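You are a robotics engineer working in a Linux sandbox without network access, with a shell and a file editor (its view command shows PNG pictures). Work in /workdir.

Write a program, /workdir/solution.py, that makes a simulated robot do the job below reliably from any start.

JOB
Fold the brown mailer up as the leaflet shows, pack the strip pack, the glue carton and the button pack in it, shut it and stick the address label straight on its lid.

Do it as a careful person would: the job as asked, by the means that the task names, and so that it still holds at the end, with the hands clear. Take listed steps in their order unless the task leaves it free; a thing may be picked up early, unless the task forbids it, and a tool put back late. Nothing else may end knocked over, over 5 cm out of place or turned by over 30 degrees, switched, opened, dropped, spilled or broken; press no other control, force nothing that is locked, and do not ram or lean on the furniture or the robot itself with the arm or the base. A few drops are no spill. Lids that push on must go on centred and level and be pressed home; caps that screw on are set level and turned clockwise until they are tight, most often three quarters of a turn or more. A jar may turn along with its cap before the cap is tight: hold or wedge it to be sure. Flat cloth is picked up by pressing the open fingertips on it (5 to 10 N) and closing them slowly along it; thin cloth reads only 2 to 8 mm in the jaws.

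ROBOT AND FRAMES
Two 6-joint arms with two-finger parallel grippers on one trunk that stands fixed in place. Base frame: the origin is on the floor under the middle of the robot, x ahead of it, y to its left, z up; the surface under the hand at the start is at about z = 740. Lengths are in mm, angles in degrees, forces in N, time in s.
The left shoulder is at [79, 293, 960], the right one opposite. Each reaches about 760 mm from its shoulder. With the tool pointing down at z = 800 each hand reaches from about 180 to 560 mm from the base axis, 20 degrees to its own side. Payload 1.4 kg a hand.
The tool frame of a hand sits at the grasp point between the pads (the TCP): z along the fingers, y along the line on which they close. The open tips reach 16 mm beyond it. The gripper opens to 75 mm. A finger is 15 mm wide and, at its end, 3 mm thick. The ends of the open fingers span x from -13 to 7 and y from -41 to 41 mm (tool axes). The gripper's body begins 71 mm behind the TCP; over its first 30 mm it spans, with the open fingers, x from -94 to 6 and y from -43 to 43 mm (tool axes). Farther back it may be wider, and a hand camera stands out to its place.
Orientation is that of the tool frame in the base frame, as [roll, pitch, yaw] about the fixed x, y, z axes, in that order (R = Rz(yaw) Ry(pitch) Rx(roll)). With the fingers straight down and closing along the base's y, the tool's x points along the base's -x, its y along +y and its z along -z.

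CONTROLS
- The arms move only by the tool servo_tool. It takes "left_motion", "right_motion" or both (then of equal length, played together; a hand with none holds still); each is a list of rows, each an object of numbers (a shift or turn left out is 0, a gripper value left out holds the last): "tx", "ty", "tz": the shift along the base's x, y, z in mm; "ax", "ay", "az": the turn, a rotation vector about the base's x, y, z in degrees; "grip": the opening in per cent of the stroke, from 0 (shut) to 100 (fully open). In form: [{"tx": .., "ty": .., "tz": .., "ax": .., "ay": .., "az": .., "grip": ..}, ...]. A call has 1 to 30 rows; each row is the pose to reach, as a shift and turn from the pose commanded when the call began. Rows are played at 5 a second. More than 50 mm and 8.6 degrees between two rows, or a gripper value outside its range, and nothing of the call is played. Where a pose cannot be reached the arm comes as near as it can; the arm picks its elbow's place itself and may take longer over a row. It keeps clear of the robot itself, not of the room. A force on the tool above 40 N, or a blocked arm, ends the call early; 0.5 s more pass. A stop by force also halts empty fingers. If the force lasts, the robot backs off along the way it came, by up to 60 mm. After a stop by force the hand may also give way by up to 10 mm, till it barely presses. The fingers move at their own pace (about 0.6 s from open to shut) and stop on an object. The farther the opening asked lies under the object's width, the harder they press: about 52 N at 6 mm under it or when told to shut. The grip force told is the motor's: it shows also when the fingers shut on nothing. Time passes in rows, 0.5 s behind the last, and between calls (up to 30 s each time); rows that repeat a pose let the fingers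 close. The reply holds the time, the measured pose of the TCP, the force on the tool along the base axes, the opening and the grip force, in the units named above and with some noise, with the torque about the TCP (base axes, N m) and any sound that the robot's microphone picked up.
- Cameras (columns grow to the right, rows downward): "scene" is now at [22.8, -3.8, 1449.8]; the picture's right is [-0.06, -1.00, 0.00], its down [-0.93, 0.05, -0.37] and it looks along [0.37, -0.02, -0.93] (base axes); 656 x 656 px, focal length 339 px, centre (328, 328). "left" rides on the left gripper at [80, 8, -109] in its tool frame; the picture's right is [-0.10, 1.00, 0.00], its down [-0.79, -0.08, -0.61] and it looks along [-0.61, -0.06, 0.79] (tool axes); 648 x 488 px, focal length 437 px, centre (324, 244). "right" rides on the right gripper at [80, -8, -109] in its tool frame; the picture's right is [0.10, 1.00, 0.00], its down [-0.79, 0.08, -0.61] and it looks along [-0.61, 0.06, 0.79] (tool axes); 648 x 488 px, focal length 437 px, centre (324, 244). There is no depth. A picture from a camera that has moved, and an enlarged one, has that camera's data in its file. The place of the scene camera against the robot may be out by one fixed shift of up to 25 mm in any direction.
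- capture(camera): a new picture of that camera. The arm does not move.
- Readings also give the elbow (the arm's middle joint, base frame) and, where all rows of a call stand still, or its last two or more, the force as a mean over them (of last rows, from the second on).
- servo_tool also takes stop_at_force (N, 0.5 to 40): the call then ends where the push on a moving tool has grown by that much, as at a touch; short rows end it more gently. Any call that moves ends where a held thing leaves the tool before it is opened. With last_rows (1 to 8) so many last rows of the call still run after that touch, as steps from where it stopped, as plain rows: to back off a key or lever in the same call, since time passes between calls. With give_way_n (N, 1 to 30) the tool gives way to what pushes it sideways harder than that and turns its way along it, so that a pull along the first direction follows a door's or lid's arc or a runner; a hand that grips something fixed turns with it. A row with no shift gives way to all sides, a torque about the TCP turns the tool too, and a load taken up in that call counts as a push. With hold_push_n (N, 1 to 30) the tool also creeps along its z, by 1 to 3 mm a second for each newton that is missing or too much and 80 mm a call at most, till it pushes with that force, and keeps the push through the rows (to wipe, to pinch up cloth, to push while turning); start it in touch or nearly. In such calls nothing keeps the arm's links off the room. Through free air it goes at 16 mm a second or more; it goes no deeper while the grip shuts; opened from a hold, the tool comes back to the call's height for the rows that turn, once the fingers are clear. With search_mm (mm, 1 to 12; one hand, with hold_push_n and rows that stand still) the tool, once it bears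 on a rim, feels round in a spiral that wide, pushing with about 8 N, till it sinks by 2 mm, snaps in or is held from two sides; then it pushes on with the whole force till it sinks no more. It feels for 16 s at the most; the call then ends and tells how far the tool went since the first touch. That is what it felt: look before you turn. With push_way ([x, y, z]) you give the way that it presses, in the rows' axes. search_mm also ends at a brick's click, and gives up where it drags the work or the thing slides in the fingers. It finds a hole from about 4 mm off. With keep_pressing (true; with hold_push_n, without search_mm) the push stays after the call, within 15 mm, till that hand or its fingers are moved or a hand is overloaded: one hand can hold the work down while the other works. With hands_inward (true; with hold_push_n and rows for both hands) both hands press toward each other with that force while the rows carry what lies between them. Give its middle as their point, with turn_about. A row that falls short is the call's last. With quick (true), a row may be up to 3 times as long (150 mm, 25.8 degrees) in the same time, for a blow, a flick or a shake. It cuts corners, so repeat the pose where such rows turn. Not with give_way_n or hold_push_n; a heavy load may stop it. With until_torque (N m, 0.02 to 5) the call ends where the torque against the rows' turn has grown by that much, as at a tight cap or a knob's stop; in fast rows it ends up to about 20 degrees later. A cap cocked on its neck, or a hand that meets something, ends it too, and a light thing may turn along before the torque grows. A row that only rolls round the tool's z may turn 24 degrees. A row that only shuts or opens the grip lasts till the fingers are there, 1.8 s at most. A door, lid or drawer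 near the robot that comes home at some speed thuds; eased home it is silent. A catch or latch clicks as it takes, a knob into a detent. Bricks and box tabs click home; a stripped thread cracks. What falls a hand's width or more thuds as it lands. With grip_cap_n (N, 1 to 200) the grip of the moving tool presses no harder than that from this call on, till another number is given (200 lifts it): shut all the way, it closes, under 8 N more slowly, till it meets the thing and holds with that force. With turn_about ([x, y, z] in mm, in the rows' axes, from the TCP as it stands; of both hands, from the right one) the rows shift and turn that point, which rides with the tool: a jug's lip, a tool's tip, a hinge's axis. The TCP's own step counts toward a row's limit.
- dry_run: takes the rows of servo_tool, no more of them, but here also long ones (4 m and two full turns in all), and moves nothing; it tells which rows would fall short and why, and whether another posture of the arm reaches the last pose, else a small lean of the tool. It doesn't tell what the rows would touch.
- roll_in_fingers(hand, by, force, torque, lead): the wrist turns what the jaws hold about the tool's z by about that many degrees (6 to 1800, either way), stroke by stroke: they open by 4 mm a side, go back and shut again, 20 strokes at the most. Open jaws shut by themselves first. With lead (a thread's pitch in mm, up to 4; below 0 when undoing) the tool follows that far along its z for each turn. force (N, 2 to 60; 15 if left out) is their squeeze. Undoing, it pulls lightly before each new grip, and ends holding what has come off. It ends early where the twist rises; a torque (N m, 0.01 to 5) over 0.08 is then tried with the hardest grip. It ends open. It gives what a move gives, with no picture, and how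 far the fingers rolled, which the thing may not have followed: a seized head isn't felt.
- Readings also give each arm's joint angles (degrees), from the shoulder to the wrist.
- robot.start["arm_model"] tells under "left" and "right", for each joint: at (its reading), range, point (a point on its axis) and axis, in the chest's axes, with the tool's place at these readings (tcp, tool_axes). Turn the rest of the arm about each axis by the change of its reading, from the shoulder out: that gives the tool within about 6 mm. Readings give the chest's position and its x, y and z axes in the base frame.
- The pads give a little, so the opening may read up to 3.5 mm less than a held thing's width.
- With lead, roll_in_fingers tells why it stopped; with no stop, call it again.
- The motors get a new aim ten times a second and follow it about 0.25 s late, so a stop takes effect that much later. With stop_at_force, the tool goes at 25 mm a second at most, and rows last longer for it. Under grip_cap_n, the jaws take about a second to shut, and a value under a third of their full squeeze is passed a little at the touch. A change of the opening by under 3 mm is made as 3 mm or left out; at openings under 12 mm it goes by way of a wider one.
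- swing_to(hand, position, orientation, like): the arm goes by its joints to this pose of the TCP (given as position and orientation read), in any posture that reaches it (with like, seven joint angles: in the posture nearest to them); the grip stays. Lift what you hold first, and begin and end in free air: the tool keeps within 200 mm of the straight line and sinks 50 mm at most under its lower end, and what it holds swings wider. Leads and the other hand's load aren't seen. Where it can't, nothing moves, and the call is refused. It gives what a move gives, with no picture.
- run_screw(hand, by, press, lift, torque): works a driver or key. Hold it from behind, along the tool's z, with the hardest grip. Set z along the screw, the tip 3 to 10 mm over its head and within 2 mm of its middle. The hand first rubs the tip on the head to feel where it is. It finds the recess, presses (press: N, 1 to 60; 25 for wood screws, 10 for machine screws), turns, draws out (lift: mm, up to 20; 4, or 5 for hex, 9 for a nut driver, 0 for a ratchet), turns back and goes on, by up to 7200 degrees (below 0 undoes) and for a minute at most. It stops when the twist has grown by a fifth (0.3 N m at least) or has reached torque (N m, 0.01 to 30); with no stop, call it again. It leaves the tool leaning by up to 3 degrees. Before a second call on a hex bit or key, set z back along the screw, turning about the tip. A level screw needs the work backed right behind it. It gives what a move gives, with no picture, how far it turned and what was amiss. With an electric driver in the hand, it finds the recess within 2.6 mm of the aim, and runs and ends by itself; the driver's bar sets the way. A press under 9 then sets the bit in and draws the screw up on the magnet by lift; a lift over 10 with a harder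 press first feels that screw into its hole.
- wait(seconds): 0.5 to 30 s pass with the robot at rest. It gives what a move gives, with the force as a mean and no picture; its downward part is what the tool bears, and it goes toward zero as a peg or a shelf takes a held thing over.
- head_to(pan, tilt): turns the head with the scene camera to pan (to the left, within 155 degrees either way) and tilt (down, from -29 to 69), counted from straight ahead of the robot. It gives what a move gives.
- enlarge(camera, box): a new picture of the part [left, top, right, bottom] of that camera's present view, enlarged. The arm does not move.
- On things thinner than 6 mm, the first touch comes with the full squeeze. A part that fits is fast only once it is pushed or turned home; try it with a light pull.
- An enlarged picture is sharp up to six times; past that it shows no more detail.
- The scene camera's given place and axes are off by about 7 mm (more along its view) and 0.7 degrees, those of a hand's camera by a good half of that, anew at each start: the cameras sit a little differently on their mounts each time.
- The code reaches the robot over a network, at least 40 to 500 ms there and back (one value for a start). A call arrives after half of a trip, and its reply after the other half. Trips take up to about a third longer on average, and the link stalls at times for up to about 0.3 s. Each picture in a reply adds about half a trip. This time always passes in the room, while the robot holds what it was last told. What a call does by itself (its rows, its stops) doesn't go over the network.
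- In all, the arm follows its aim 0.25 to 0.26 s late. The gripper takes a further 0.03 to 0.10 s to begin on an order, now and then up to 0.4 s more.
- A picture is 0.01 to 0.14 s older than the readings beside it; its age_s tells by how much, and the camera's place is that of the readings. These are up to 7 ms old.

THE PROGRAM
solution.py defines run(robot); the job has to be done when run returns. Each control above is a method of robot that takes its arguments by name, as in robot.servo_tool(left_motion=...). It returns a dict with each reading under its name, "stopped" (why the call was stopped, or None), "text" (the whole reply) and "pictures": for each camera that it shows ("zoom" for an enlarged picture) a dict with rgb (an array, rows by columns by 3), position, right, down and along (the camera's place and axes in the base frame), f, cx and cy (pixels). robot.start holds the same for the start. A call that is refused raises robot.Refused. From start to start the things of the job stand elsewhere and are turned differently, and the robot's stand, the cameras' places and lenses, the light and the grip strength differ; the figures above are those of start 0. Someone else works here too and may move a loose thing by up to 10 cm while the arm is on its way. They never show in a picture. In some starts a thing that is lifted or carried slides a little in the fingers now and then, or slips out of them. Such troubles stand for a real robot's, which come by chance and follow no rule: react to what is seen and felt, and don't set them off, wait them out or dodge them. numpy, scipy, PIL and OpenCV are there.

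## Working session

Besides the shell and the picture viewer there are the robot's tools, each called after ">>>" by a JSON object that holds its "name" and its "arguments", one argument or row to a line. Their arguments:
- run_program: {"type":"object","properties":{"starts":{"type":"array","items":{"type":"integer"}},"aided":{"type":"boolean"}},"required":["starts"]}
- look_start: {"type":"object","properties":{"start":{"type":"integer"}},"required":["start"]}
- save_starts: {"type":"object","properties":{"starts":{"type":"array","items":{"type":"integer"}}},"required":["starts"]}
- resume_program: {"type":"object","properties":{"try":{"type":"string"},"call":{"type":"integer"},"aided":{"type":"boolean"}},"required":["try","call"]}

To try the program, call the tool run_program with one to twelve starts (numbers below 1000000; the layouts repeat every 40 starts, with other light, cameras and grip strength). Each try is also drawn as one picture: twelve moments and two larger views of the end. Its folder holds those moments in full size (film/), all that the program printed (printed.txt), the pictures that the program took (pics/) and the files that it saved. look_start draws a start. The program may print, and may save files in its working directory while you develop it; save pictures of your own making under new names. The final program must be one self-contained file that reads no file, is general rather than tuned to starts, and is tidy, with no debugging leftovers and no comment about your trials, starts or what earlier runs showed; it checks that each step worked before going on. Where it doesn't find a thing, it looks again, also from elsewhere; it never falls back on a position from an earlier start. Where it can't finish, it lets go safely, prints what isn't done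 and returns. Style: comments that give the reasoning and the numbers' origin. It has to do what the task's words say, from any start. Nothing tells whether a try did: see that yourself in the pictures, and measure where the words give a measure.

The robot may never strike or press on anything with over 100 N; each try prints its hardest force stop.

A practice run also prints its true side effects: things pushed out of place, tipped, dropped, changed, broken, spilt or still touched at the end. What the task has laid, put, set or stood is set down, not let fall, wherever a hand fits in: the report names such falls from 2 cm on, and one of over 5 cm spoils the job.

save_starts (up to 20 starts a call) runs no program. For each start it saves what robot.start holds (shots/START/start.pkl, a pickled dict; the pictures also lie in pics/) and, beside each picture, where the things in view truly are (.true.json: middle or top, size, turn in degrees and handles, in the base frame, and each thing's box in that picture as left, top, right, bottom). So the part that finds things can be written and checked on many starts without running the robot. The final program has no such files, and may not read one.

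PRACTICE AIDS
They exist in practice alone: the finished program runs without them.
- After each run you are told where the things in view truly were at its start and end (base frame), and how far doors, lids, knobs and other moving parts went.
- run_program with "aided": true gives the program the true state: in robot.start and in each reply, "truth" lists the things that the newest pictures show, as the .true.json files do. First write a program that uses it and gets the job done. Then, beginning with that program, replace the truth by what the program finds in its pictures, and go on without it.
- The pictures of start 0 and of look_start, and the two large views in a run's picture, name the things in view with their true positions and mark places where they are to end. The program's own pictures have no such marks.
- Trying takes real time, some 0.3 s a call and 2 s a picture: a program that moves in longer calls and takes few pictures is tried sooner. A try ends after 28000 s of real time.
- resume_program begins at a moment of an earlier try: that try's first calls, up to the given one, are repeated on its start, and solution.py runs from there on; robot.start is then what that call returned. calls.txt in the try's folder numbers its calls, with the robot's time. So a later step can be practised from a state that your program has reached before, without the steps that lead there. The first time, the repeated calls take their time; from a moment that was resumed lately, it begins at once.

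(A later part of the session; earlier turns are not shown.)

```bash
cd /workdir; ls; wc -l src/*
```

```text
an1.py
an3.py
an4.py
an5.py
an6.py
cal.py
dev
dry.py
dry1.py
ed.py
film.py
fit0.py
fit1.py
fit2.py
geo.py
holdopt.py
lay.py
lk.py
mk.sh
mont.py
off.py
over.py
packs.pkl
pics
pipe.py
plan.py
rect.py
rp.py
runs
scan.py
shots
side.py
smoke.py
smoke2.py
solution.py
src
start0
t1.py
t10.py
t11.py
t12.py
t13.py
t14.py
t15.py
t16.py
t17.py
t18.py
t19.py
t2.py
t20.py
t21.py
t22.py
t23.py
t24.py
t25.py
t3.py
t4.py
t5.py
t6.py
t7.py
t8.py
t9.py
tb.py
tl.py
tools_list.py
v
world.py
worlds.pkl
   169 src/a_geom.py
   164 src/b_arm.py
   243 src/c_rig.py
   307 src/d_see.py
   217 src/d_track.py
   485 src/e_fold.py
   234 src/f_pack.py
   244 src/h_plan.py
    93 src/k_job.py
   112 src/x_dev.py
  2268 total
```

```bash
cd /workdir; cat src/e_fold.py
```

```text
# ---------------------------------------------------------------- folding

FRONT_GRIPS = [(55, 42), (45, 15)]      # v and sideways lean of a hand that pinches the front wall


def pad(point, fingers, camera, gap, push):
    """Tool pose with the end of that finger at `point` whose inner face looks along `push`."""
    across = tool((0, 0, 0), fingers, camera)[:3, 1]
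    return tool(point, fingers, camera, (2, -np.sign(across @ push) * gap / 2, TIP))


def ramp(x, *knots):
    """Piecewise linear in x through the (x, y) knots."""
    return np.interp(x, *zip(*knots))


class Folder(Watcher):

    def on_box(self, side, pose):
        return self.box @ mirrored(side, pose)

    def stroke(self, side, poses, gap=None, force=(0, 0, 0)):
        """Follow poses and forces that are written for the left hand in the mailer's frame."""
        force = np.array(force) * [1, side, 1] @ self.box[:3, :3].T
        self.follow(side, [self.on_box(side, pose) for pose in poses], gap, force)

    def push(self, side, poses, ways, load, most, gap=None, extra=(0, 0, 0), rows=4):
        """A stroke against a crease. The arm is so soft that a newton holds it back by up to 8 mm,
        so the load along `ways` is learnt from the lag every few rows and made up for."""
        arm, ways = self.arms[side], np.array(ways, float)
        extra, gaps = np.broadcast_to(extra, ways.shape), np.broadcast_to(gap, len(ways))
        for part in np.array_split(np.arange(len(poses)), np.ceil(len(poses) / rows)):
            self.stroke(side, [poses[k] for k in part], gaps[part], load * ways[part] + extra[part])
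            way = self.box[:3, :3] @ (ways[part[-1]] * [1, side, 1])
            lag = (carry(self.pose(side), (0, 0, TIP)) - carry(self.actual(side), (0, 0, TIP))) @ way
            load = np.clip(load + 0.8 * lag / arm.give(way), 0, most); tell(self,'load %.1f'%load,side)
        return load

    def slide(self, side, goal, step=5, gap=None, force=(0, 0, 0)):
        force = np.array(force) * [1, side, 1] @ self.box[:3, :3].T
        self.line(side, self.on_box(side, goal), step, gap, force)

    def reach(self, side, goal, gap):
        self.travel(side, self.on_box(side, goal), gap)

    def hold(self, side, u, v, fingers, camera=TO_ROBOT, force=20, gap=0, above=25):
        """Press the card on the table with the fingertips."""
        spot = tool((u, v, CARD), fingers, camera)
        self.reach(side, raised(spot, above), gap)
        self.slide(side, spot, 8)
        self.bear_down(side, force)
        self.angles['tilt'] = 0

    def hold_floor(self, side):
        self.hold(side, -25, 40, lean(15, 16), TO_ROBOT, 18, above=70); tell(self,'hold',side)

    def let_go(self, side, height=70):
        self.stay(side, rows=1)
        self.line(side, raised(self.pose(side), height), 14)

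    def crease_back(self, s, sideways, held, leaning=40, edge=26):
        """No finger gets under the flat lid. So the back wall is held down and the blank's front
        edge is rubbed up with a pad: the crease keeps some 15 degrees, and the lid stands off."""
        radius, gap = FLOOR_U + 139, 60

        def at(a, out=0, up=0):
            point = (FLOOR_U - radius * cos(a) - out, edge, radius * sin(a) + up)
            return pad(point, lean(sideways, 8 - 0.6 * a), OUTWARD, gap, (1, 0, 0))

        def toward_holder(a):
            return np.array([cos(a), -(edge + held) / 247, -sin(a)])

        # The pad grips the edge only within 22 degrees, so the holder stands nearly in line.
        self.hold(-s, 108, held, lean(leaning, 10), (-0.3, 1, 0), 16); tell(self,'hold',-s)
        self.reach(s, at(0, 10, 25), gap)
        self.slide(s, at(0, 8), 6)
        self.stay(s, force=(0, 0, -4))
        self.stroke(s, [at(0)] * 6, force=[push * toward_holder(0) - (0, 0, down) for push, down in
                                           ((3, 4), (6, 4), (9, 3), (11, 2), (11, 1), (11, 1))]); tell(self,'push',s)
        arc = span(0, 48, 2)[1:]
        for arc in np.array_split(arc,4): self.stroke(s, [at(a) for a in arc], force=[
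            ramp(a, (25, 11), (45, 8)) * toward_holder(a) + min(a / 8, 1.5) * np.array([sin(a), 0, cos(a)]) for a in arc]); tell(self,'up',s)
        arc = span(48, 20, 4)
        self.stroke(s, [at(a) for a in arc], force=[3 * toward_holder(a) for a in arc])
        self.slide(s, at(20, 15), 8); tell(self,'off')
        self.slide(s, raised(at(20, 15), 30), 10)
        self.let_go(-s)
        self.angles.update(back=15, tilt=15)

    def fork(self, back, twist, front=0, drop=0, gap=60):
        """The open hand with one finger under the wing; it rolls with the lid."""
        slope = ramp(back + front, (13, 25), (50, 15), (90, 5), (120, 0), (140, -15))
        t = ramp(back + front, (20, twist[0]), (90, twist[1]))
        fingers = (sin(t) * cos(slope), -cos(t) * cos(slope), -sin(slope))
        return (crease('front', -front) @ crease('back', back) @ crease('lid', self.angles.get('lid', 0))
                @ pad((205, 112, -drop), fingers, TO_ROBOT, gap, (0, 0, 1)))

    def fork_way(self, twist):
        """Poses beside the wing, level with the gap under it, and in that gap."""
        back = self.angles['back']
        under = self.fork(back, twist, drop=min(138 * sin(back) - 4, 25))
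        beside = frame(-70 * under[:3, 2] * (1, 1, 0)) @ under
        return raised(beside, 40), beside, under

    def fork_in(self, s, twist):
        above, beside, under = self.fork_way(twist)
        self.reach(s, above, 60)
        self.slide(s, beside, 10)
        self.slide(s, under, 8); tell(self,'under',s)

    def crease_front(self, s, twist, held):
        """The same for the front wall: it is held down while the blank is lifted by a wing."""
        back = self.angles['back']
        self.hold(-s, -98, held, lean(10, 3), (-0.3, 1, 0), 22, above=75); tell(self,'hold',-s)
        self.fork_in(s, twist)
        arc = span(0, 72, 3)
        # The back crease gives by some 12 degrees under the load.
        self.stroke(s, [self.fork(back + min(a, 12), twist, a) for a in arc], force=[(-sin(a), 0, cos(a)) for a in arc]); tell(self,'tip',s)
        self.stroke(s, [self.fork(back + max(a - 48, 0) / 2, twist, a, max(0, 38 - a)) for a in span(72, 24, 4)]); tell(self,'down',s)
        # The lid sinks on to the finger as the holder leaves.
        self.slide(s, backed(self.fork(back, twist, 24, 14), 70), 12); tell(self,'out',s)
        self.let_go(-s, 110); tell(self,'free',s)
        self.angles.update(front=32, tilt=back)

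    def raise_lid(self, s, twist, held=0, forward=4):
        """Card springs back by four tenths, so the back wall is laid right over. One hand lifts it
        while the floor is held down, then pinches the wing so that the other hand can come behind
        the lid and press it on."""
        def behind(a, out=0, drop=0):
            point = carry(crease('back', a), (160, 85 + out, -drop))
            return tool(point, lean(ramp(a, (100, 55), (150, 25)), forward), TO_ROBOT, (7, 0, TIP))

        self.hold(-s, -35, held, lean(10, 12), (-0.3, 1, 0), 22, above=75); tell(self,'hold',-s)
        self.fork_in(s, twist)
        arc = span(self.angles['back'], 98, 4)
        self.stroke(s, [self.fork(a, twist) for a in arc], force=[(-1.5 * sin(a), 0, 1.5 * cos(a)) for a in arc]); tell(self,'up',s)
        gaps = [48, 36, 24, 12, 0, 0]
        self.stroke(s, [self.fork(98, twist, gap=max(gap, CARD)) for gap in gaps], gaps); tell(self,'pinched %.1f'%self.gap(s),s)
        self.angles['back'] = 98
        self.let_go(-s)
        self.expect(self.gap(s) > 1, 'the wing is not between the fingers')
        self.reach(-s, behind(140, 110, 30), 0)
        self.stroke(s, [self.fork(a, twist, gap=CARD) for a in span(98, 140, 3)], force=(0, 0, -3)); tell(self,'up',s)
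        self.angles['back'] = 135
        self.slide(-s, behind(140, 0, 30), 12)
        self.slide(-s, behind(140), 6, force=(0, 0, -3)); tell(self,'taken',-s)
        self.stay(s, gap=30, rows=3)
        self.slide(s, backed(self.fork(140, twist, drop=13, gap=30), 75), 12); tell(self,'out',s)
        self.stroke(-s, [behind(a) for a in span(140, 176, 4)], force=(0, 0, -3))
        self.stay(-s, force=(0, 0, -8), rows=10); tell(self,'flat',-s)
        self.stroke(-s, [behind(a) for a in span(172, 78, 5)])
        self.angles['back'] = 85
        self.slide(-s, behind(78, 85), 15); tell(self,'out')

    def fold_front(self, s, held, v):
        """The wall's edge rides on a pad until the wall is steeper than the finger; from there
        the fingertip pushes on its face."""
        def at(a, out=0):
            forward = ramp(a, (50, 8), (110, 20))
            down = max(a, 90 - forward)
            edge = carry(crease('front', a), (-139, v, 0))
            point = edge + min(17, edge[2] - 3) * np.array([cos(down), 0, -sin(down)]) - (out, 0, 0)
            return pad(point, lean(ramp(a, (30, 10), (110, 38)), forward), OUTWARD, gap(a), (1, 0, 0))

        def gap(a):
            return ramp(a, (30, 55), (60, 30))

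        def way(a):
            """The force for one newton across the wall; friction cannot lift steeply."""
            aim = max(a + 5, 62)
            return np.array([sin(aim), -0.3 * sin(aim), cos(aim)]) / cos(aim - a)

        first = self.angles['front']
        self.hold(-s, *held, lean(26, 10), (0.1, 1, 0), 19, above=75); tell(self,'hold',-s)
        self.reach(s, raised(at(first, 14), 30), gap(first))
        self.slide(s, at(first, 14), 6)
        self.stroke(s, [at(first)] * 2, force=[1.5 * way(first), 3 * way(first)]); tell(self,'push',s)
        arc = np.r_[span(first, 156, 4), [156] * 4]
        self.push(s, [at(a) for a in arc], [way(a) for a in arc], 3.5, 9, [gap(a) for a in arc])
        self.stroke(s, [at(a) for a in span(150, 72, 6)]); tell(self,'back',s)
        self.angles['front'] = 82
        self.line(s, raised(self.pose(s), 45))
        self.let_go(-s); tell(self,'free')

    def fold_ear(self, s, wall):
        name, end = (wall + ' ear', LEFT), 1 if wall == 'back' else -1
        self.hold_floor(-s)
        standing = crease(wall, self.angles[wall])

        def way(e):
            return (standing @ crease(name, e))[:3, 2]

        def behind(e, out=0):
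            point = carry(standing @ crease(name, e), (end * (FLOOR_U + 28), 150, -5 - out))
            if wall == 'back':
                fingers = lean(ramp(e, (0, 45), (90, 30), (150, 12)), ramp(e, (20, 10), (90, 24), (150, 38)))
                camera = (-1, -ramp(e, (0, 0.2), (70, 1.2), (140, 3)), 0)
            else:
                fingers = lean(ramp(e, (0, 5), (90, 18)), 12)
                camera = (-1, -ramp(e, (0, 2.6), (90, 2), (150, 1.2)), 0)
            return tool(point, fingers, camera)

        first = self.angles.get((name[0], s), 0) - 4
        self.reach(s, backed(behind(first, 22 if wall == 'back' else 14), 60), 0); tell(self,'before',s)
        self.slide(s, behind(first, 22 if wall == 'back' else 14), 10); tell(self,'behind %d'%first,s)
        self.slide(s, behind(first), 10)
        arc = np.r_[span(first, 162, 8), [162] * 3]
        self.push(s, [behind(e) for e in arc], [way(e) for e in arc], 0.8, 3.5)
        self.stroke(s, [behind(e) for e in span(150, 66, 10)]); tell(self,'back',s)
        self.angles[name[0], s] = 85
        self.slide(s, backed(behind(66, 5), 70), 14); tell(self,'out',s)
        self.let_go(-s)

    def straighten_back(self, s):
        """A wall that leans out lifts its ears into the way of the roll. The front wall is held
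        upright; the back wall is pushed there, and the crease's friction keeps it so."""
        def behind(a, out=0):
            return tool(carry(crease('back', a), (FLOOR_U + 150, 142, -8 - out)), lean(52, 24), TO_ROBOT)

        first = self.angles['back'] - 5
        self.reach(s, backed(behind(first, 15), 45), 0); tell(self,'before',s)
        self.slide(s, behind(first, 15), 13)
        arc = np.r_[span(first, 98, 4), [98] * 2]
        self.push(s, [behind(a) for a in arc], [crease('back', a)[:3, 2] for a in arc], 0.8, 2)
        self.slide(s, behind(80, 8), 8); tell(self,'back',s)
        self.slide(s, backed(behind(80, 12), 55), 14); tell(self,'out',s)
        self.angles['back'] = 88

    def front_grip(self, angle, v, sideways):
        return crease('front', angle) @ tool((-FLOOR_U - 45, v, CARD / 2), (cos(sideways), -sin(sideways), 0), OUTWARD)

    def take_front(self, s, how):
        """Pinch the front wall and set it upright."""
        grip = self.front_grip(self.angles['front'], *how)
        self.reach(s, raised(backed(grip, 20), 35), 40)
        self.slide(s, grip, 12)
        self.squeeze(s, 200); tell(self,'gripped %.1f'%self.gap(s),s)
        self.expect(1 < self.gap(s) < 4.5, 'the front wall is not between the fingers')
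        self.slide(s, self.front_grip(89, *how), force=(0, 0, -3))
        self.angles['front'] = 88

    def hold_front(self, s, how):
        self.take_front(s, how)
        self.bear_down(s, 16)
        self.go_by_holder()

    def go_by_holder(self):
        """The front wall goes where the hand that pinches it truly is."""
        meant, actual = (carry(inv(self.box) @ pose, (2, 0, TIP + 45))
                         for pose in (self.pose(self.holder[0]), self.actual(self.holder[0])))
        self.box = self.box @ frame(((actual - meant)[0], 0, 0))

    def push_ears(self, s):
        """An ear that stands out would catch on the rising side wall: both are pushed in."""
        def at(v):
            return tool((0, v, 40), lean(48, 6), OUTWARD)

        self.reach(s, raised(at(142), 50), 62)
        self.slide(s, at(142), 12)
        self.slide(s, at(90), 9, force=(0, -1.2, 0)); tell(self,'ears',s)
        self.slide(s, at(130), 12)
        self.slide(s, raised(at(140), 50), 14); tell(self,'off',s)
        self.angles.update({('front ear', s): 87, ('back ear', s): 87})

    def raise_side(self, s, how, forward):
        """The other hand tips the box back, so that a finger gets under the side's three panels.
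        They are raised until the walls stop them. A push across their end then breaks the first
        crease of the narrow top, which must give before the second or the tabs miss their slots."""
        side, top = ('outer', LEFT), ('top', LEFT)

        def gap(a):
            return ramp(a, (100, 40), (150, 56))

        def at(a):
            outer, steep = min(a, 90), min(a + 30, 85)
            edge = carry(crease(side, outer) @ crease(top, a - outer), (-42, 258, 0))
            # The nearer to the top's two creases the push, the more surely the first one gives.
            depth = ramp(a, (30, 21), (60, 28), (90, 42))
            point = edge - depth * np.array([0, cos(max(a, steep)), sin(max(a, steep))])
            return pad(point, lean(90 - steep, ramp(a, (12, forward), (70, 22))), TO_ROBOT, gap(a), (0, -1, 0))

        def tipped(a):
            return crease('back', -a) @ self.front_grip(89 - 0.6 * a, *how)

        # A fingertip that touched the table on its way in would jam there.
        under = raised(at(12), -3)
        self.stay(-s)
        self.angles['tilt'] = 21
        self.stroke(-s, [tipped(a) for a in span(3, 21, 3)]); tell(self,'tipped',-s)
        self.settle(-s); tell(self,'settled',-s)
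        self.reach(s, frame((0, 36, 35)) @ under, gap(12))
        self.slide(s, frame((0, 36, 0)) @ under, 10); tell(self,'beside',s)
        self.slide(s, under, 8); tell(self,'under',s)
        self.stroke(-s, [tipped(a) for a in span(18, 0, 3)], force=(0, 0, -3))
        self.bear_down(-s, 16); tell(self,'down',-s)
        self.go_by_holder()
        self.angles['tilt'] = 0
        for arc, load, most in ((span(12, 92, 5), 1.0, 3), (span(97, 157, 5), 3.8, 5.2)):
            self.push(s, [at(a) for a in arc], [(0, -sin(a), cos(a)) for a in arc], load, most, [gap(a) for a in arc])
        eased = crease(side, -50) @ at(122)
        self.stroke(s, [blend(at(157), eased, share) for share in np.linspace(0, 1, 10)], gap(122)); tell(self,'eased',s)
        self.slide(s, backed(eased, 62), 14); tell(self,'off',s)
        self.angles.update({('outer', s): 38, ('top', s): 32})

    def astride(self, v, z, gap, forward=38, sideways=0):
        """The hand over a side wall, its inner fingertip at v and z."""
        return pad((ramp(forward, (22, -5), (38, 18)), v, z), lean(sideways, forward), TO_ROBOT, gap, (0, 1, 0))

    def roll(self, s):
        """The inner finger takes the inner wall round and down, keeping well away from its end;
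        then the jaws close on both walls low down, which draws the tabs over the floor."""
        # v and z of the inner fingertip, gap, forward and sideways lean, force along v and z
        way = np.array([(195, 84, 30, 22, 20, 0, 0), (160, 92, 55, 22, 20, -1, 0),
                        (122, 102, 75, 22, 15, -2, 0), (92, 106, 75, 22, 5, -2, -1.5),
                        (70, 97, 75, 22, 0, -2, -3), (60, 77, 75, 22, 0, -1.2, -3.5),
                        (62, 56, 75, 24, 0, 0, -3.5), (72, 38, 68, 30, 0, 1, -3.5),
                        (78, 21, 50, 36, 0, 0.5, -3), (86, 15, 30, 38, 0, 0.3, -2), (98, 14, 14, 38, 0, 0, -1.5)])
        self.reach(s, raised(self.astride(*way[0, :5]), 50), 30)
        self.slide(s, self.astride(*way[0, :5]), 10); tell(self,'beside',s)
        rows = np.vstack([np.linspace(a, b, 5)[1:] for a, b in zip(way, way[1:])])
        for part in np.array_split(rows, 5):
            self.stroke(s, [self.astride(*row[:5]) for row in part], part[:, 2],
                        np.c_[0 * part[:, 0], part[:, 5:]]); tell(self,'v%d z%d'%tuple(part[-1,:2]),s)

    def seat(self, s):
        """The tabs are over their slots when the jaws read 8.9 to 9.8 mm, but the pads' friction holds
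        them up. So the palm presses on the wall's ridge, and the jaws open while it does."""
        heard = self.clicks
        for grip in (24, 200, 15, 35):
            if self.clicks == heard:
                self.stay(s, rows=1)
                self.squeeze(s, grip, 5); tell(self,'gap %.1f %.0fN'%(self.gap(s),self.reading[self.arms[s].name+'_grasp_force']),s)
                self.stay(s, gap=[0] * 4 + [14] * 4, force=[(0, 0, -min(8 * row, 25)) for row in range(1, 9)], rows=8); tell(self,'pressed',s)
        self.stay(s, rows=1)
        # An inner wall that has not locked springs back and could hook the finger.
        gap = 30 if self.clicks > heard else 75
        if self.clicks > heard:
            self.locked = (*self.locked, s)
        self.stay(s, gap=gap, rows=3); tell(self,'open',s)
        self.slide(s, raised(self.astride(105 - gap / 2, 14, gap), 80), 10); tell(self,'out',s)
        self.angles.update({('outer', s): 90, ('top', s): 81, ('inner', s): 99})

    def fold_side(self, s, how, forward):
        self.hold_front(-s, how)
        if self.angles.get(('outer', s), 0) < 25:
            self.push_ears(s)
            self.raise_side(s, how, forward)
            self.look(('outer', s), ('top', s), ('inner', s))
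            self.expect(self.angles['outer', s] > 25, 'the side wall has not risen')
        if not self.locked:
            self.straighten_back(s)
        self.roll(s)
        # A front wall that is held too far in would wedge the inner wall.
        self.leave_wall(-s)
        self.seat(s)

    def take_wall(self, s, how):
        forward, u = how
        grip = tool((u, 105, 45), lean(0, forward), TO_ROBOT)
        self.reach(s, raised(backed(grip, 20), 35), 34)
        self.slide(s, grip, 12)
        self.squeeze(s, 200); tell(self,'gripped %.1f'%self.gap(s),s)
        self.expect(6 < self.gap(s) < 12, 'the side wall is not between the fingers')

    def leave_wall(self, s):
        self.stay(s, rows=1)
        self.stay(s, gap=34, rows=2)
        self.line(s, raised(backed(self.pose(s), 20), 35), 14)

    def lid_frame(self, angle=None):
        return crease('back', self.angles['back']) @ crease('lid', self.angles.get('lid', 0) if angle is None else angle)

    def fold_tuck(self, s, how, slant):
        """The flap is pinched and turned to the front. It is left springy, for its push on the
        front wall is what keeps the lid shut."""
        def pinch(angle, lid):
            grip = tool((303, 52, CARD / 2), (-sin(slant), -cos(slant), 0), (-1, 0, 0))
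            return self.lid_frame(lid) @ crease('tuck', angle - lid) @ grip

        self.hold_front(-s, how)
        lid = self.angles.get('lid', 0)
        now = lid + self.angles.get('tuck', 0)
        # The wrist cannot point straight down so high up: the hand comes already tilted.
        first = max(now, 15)
        start = frame(pinch(now, lid)[:3, 3], pinch(first, lid)[:3, :3])
        self.reach(s, backed(start, 60), 50)
        self.settle(s)
        self.slide(s, start, 12)
        self.stroke(s, [blend(start, pinch(first, lid), k / 5) for k in range(1, 6)], [40, 28, 16, 0, 0])
        self.squeeze(s, 200, 2); tell(self,'pinched %.1f'%self.gap(s),s)
        self.expect(self.gap(s) > 1, 'the tuck flap is not between the fingers')
        # The lid is held back, or its own crease would give instead.
        for part in np.array_split(span(first, 84, 5)[1:], 2):
            self.stroke(s, [pinch(a, ramp(a, (first, lid), (84, -7))) for a in part], force=(2.5, 0, 0)); tell(self,'t%d'%part[-1],s)
        self.stroke(s, [pinch(a, 0) for a in span(78, 46, 7)]); tell(self,'eased',s)
        self.angles.update(lid=0, tuck=46)
        self.stay(s, gap=36, rows=2)
        self.slide(s, backed(pinch(46, 0), 60), 14); tell(self,'off',s)
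        self.leave_wall(-s)

    def fold_wing(self, s, how, slant):
        lid = self.lid_frame()
        self.hold_front(-s, how)

        def at(v, ahead, gap):
            return lid @ pad((203, v, CARD + ahead), (-sin(slant), -cos(slant), 0), (-1, 0, 0), gap, (0, 0, -1))

        def swung(e):
            return at(97.6 + 50 * cos(e) + 3 * sin(e), 50 * sin(e) - ramp(e, (0, 8), (90, 0)), gap(e))

        def gap(e):
            return ramp(e, (20, 10), (85, 75), (120, 70), (135, 48))

        self.reach(s, backed(at(148, -22, 10), 55), 10)
        self.slide(s, at(148, -22, 10), 12); tell(self,'behind',s)
        arc = span(0, 135, 7)
        ways = [lid[:3, :3] @ (0, -sin(e), cos(e)) for e in arc]
        self.push(s, [swung(e) for e in arc], ways, 1.5, 5, [gap(e) for e in arc])
        gaps = [40, 31, 22, 14, 6]
        self.stroke(s, [at(v, g - 6, g) for v, g in zip((64, 62, 61, 60, 60), gaps)], gaps[:-1] + [0], (0, -1.5, 0))
        self.squeeze(s, 200); tell(self,'gap %.1f'%self.gap(s),s)
        self.stay(s, rows=10)
        self.stroke(s, [at(v, n, g) for v, n, g in ((62, 20, 34), (68, 42, 60), (82, 54, 72), (105, 54, 72))], [34, 60, 72, 72]); tell(self,'opened',s)
        self.angles['wing', s] = 95
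        self.slide(s, backed(at(110, 54, 72), 40), 14); tell(self,'off',s)
        self.leave_wall(-s)

    def lean_on_wall(self, s, forward):
        """Hold the box down by a side wall's ridge, from outside the way of lid and wings."""
        spot = tool((-5, 101, LID_TOP), lean(52, forward), TO_ROBOT)
        self.reach(s, raised(backed(spot, 25), 25), 0)
        self.slide(s, raised(spot, 14), 8)
        self.settle(s)
        self.line(s, raised(self.pose(s), self.box[2, 3] + spot[2, 3] - self.actual(s)[2, 3] - 3), 5); tell(self,'on wall',s)
        self.bear_down(s, 20); tell(self,'hold',s)
        self.expect(carry(self.actual(s), (0, 0, TIP))[2] > self.box[2, 3] + 60, 'the fingers have missed the side wall')

    def shut(self, s, forward, v, sideways):
        """The flap's end passes inside the front wall only when it is bent by over 105 degrees.
        A fingertip that pushes it toward the lid's hinge bends both creases. Then the jaws take the
        corner of lid and flap and carry it in, and the other fingertip presses the lid down."""
        def on_lid(lid):
            return carry(self.lid_frame(lid), (LID_END - 42, v, 0))

        def clamp(lid, tuck, out=42, wider=0):
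            front = carry(self.lid_frame(lid) @ crease('tuck', tuck), (LID_END + out, v, 0))
            across = on_lid(lid) - front
            pitch = max(np.degrees(np.arctan2(across[2], across[0])), ramp(lid + tuck, (45, 24), (130, 8)))
            gap = min(norm(across) + wider, 75)
            return pad(front, lean(sideways, pitch), OUTWARD, gap, (1, 0, 0)), gap

        def pressing(lid):
            return pad(on_lid(lid), lean(sideways, 12), OUTWARD, 75, (-1, 0, 0))

        def toward_hinge(lid, force):
            return force * np.array([sin(lid), 0, -cos(lid)])

        self.lean_on_wall(-s, forward)
        # The fingertip slips by some 10 mm while the flap is still steep.
        way = np.linspace((self.angles.get('lid', 0), self.angles['tuck'], 52, 10), (42, 110, 42, 10), 19)
        way = np.vstack([way, [way[-1]] * 3])
        pose, gap = clamp(*way[0])
        self.reach(s, raised(pose, 35), gap)
        self.slide(s, raised(pose, 15), 8)
        offset = (inv(self.box) @ self.settle(s) @ self.box)[:3, 3] * (1, s, 1)
        self.slide(s, frame(offset) @ pose, 6); tell(self,'touch',s)
        for rows in way[1:].reshape(-1, 3, 4):
            poses, gaps = zip(*[clamp(*row) for row in rows])
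            self.stroke(s, [frame(offset) @ pose for pose in poses], gaps,
                        [toward_hinge(lid, ramp(tuck - way[0, 1], (0, 1), (30, 4))) for lid, tuck, *_ in rows])
            lag = (poses[-1] - mirrored(s, inv(self.box) @ self.actual(s))) @ (0, 0, TIP, 1)
            offset = np.clip(offset + 0.6 * lag[:3], -20, 20); tell(self,'%d %d lag %s off %s'%(*rows[-1,:2],lag[:3],offset))
        self.squeeze(s, 8, 7); tell(self,'clamped %.1f %.1f'%(self.gap(s),self.reading[self.arms[s].name+'_grasp_force']),s)
        arc = span(45, 68, 3)
        for arc in np.array_split(arc,3): self.stroke(s, [frame(offset / 2) @ clamp(lid, 112)[0] for lid in arc], force=[toward_hinge(lid, 3.5) for lid in arc]); tell(self,'lid %d gap %.1f'%(arc[-1],self.gap(s)),s)
        self.stroke(s, [blend(clamp(68, 112)[0], pressing(70), k / 5) for k in range(1, 6)], np.linspace(self.gap(s), 75, 6)[1:],
                    [(push, 0, -3) for push in (2.5, 1.5, 0.5, 0, 0)]); tell(self,'opened',s)
        self.stay(-s, rows=1)
        self.line(-s, raised(backed(self.pose(-s), 40), 20), 12); tell(self,'alone',s)
        self.stroke(s, [pressing(a) for a in span(73, 90, 3)], force=(0, 0, -4)); tell(self,'down',s)
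        self.stay(s, force=(0, 0, -10), rows=4); tell(self,'pressed',s)
        self.let_go(s, 100); tell(self,'off',s)
        self.angles.update(lid=90, tuck=88)
```

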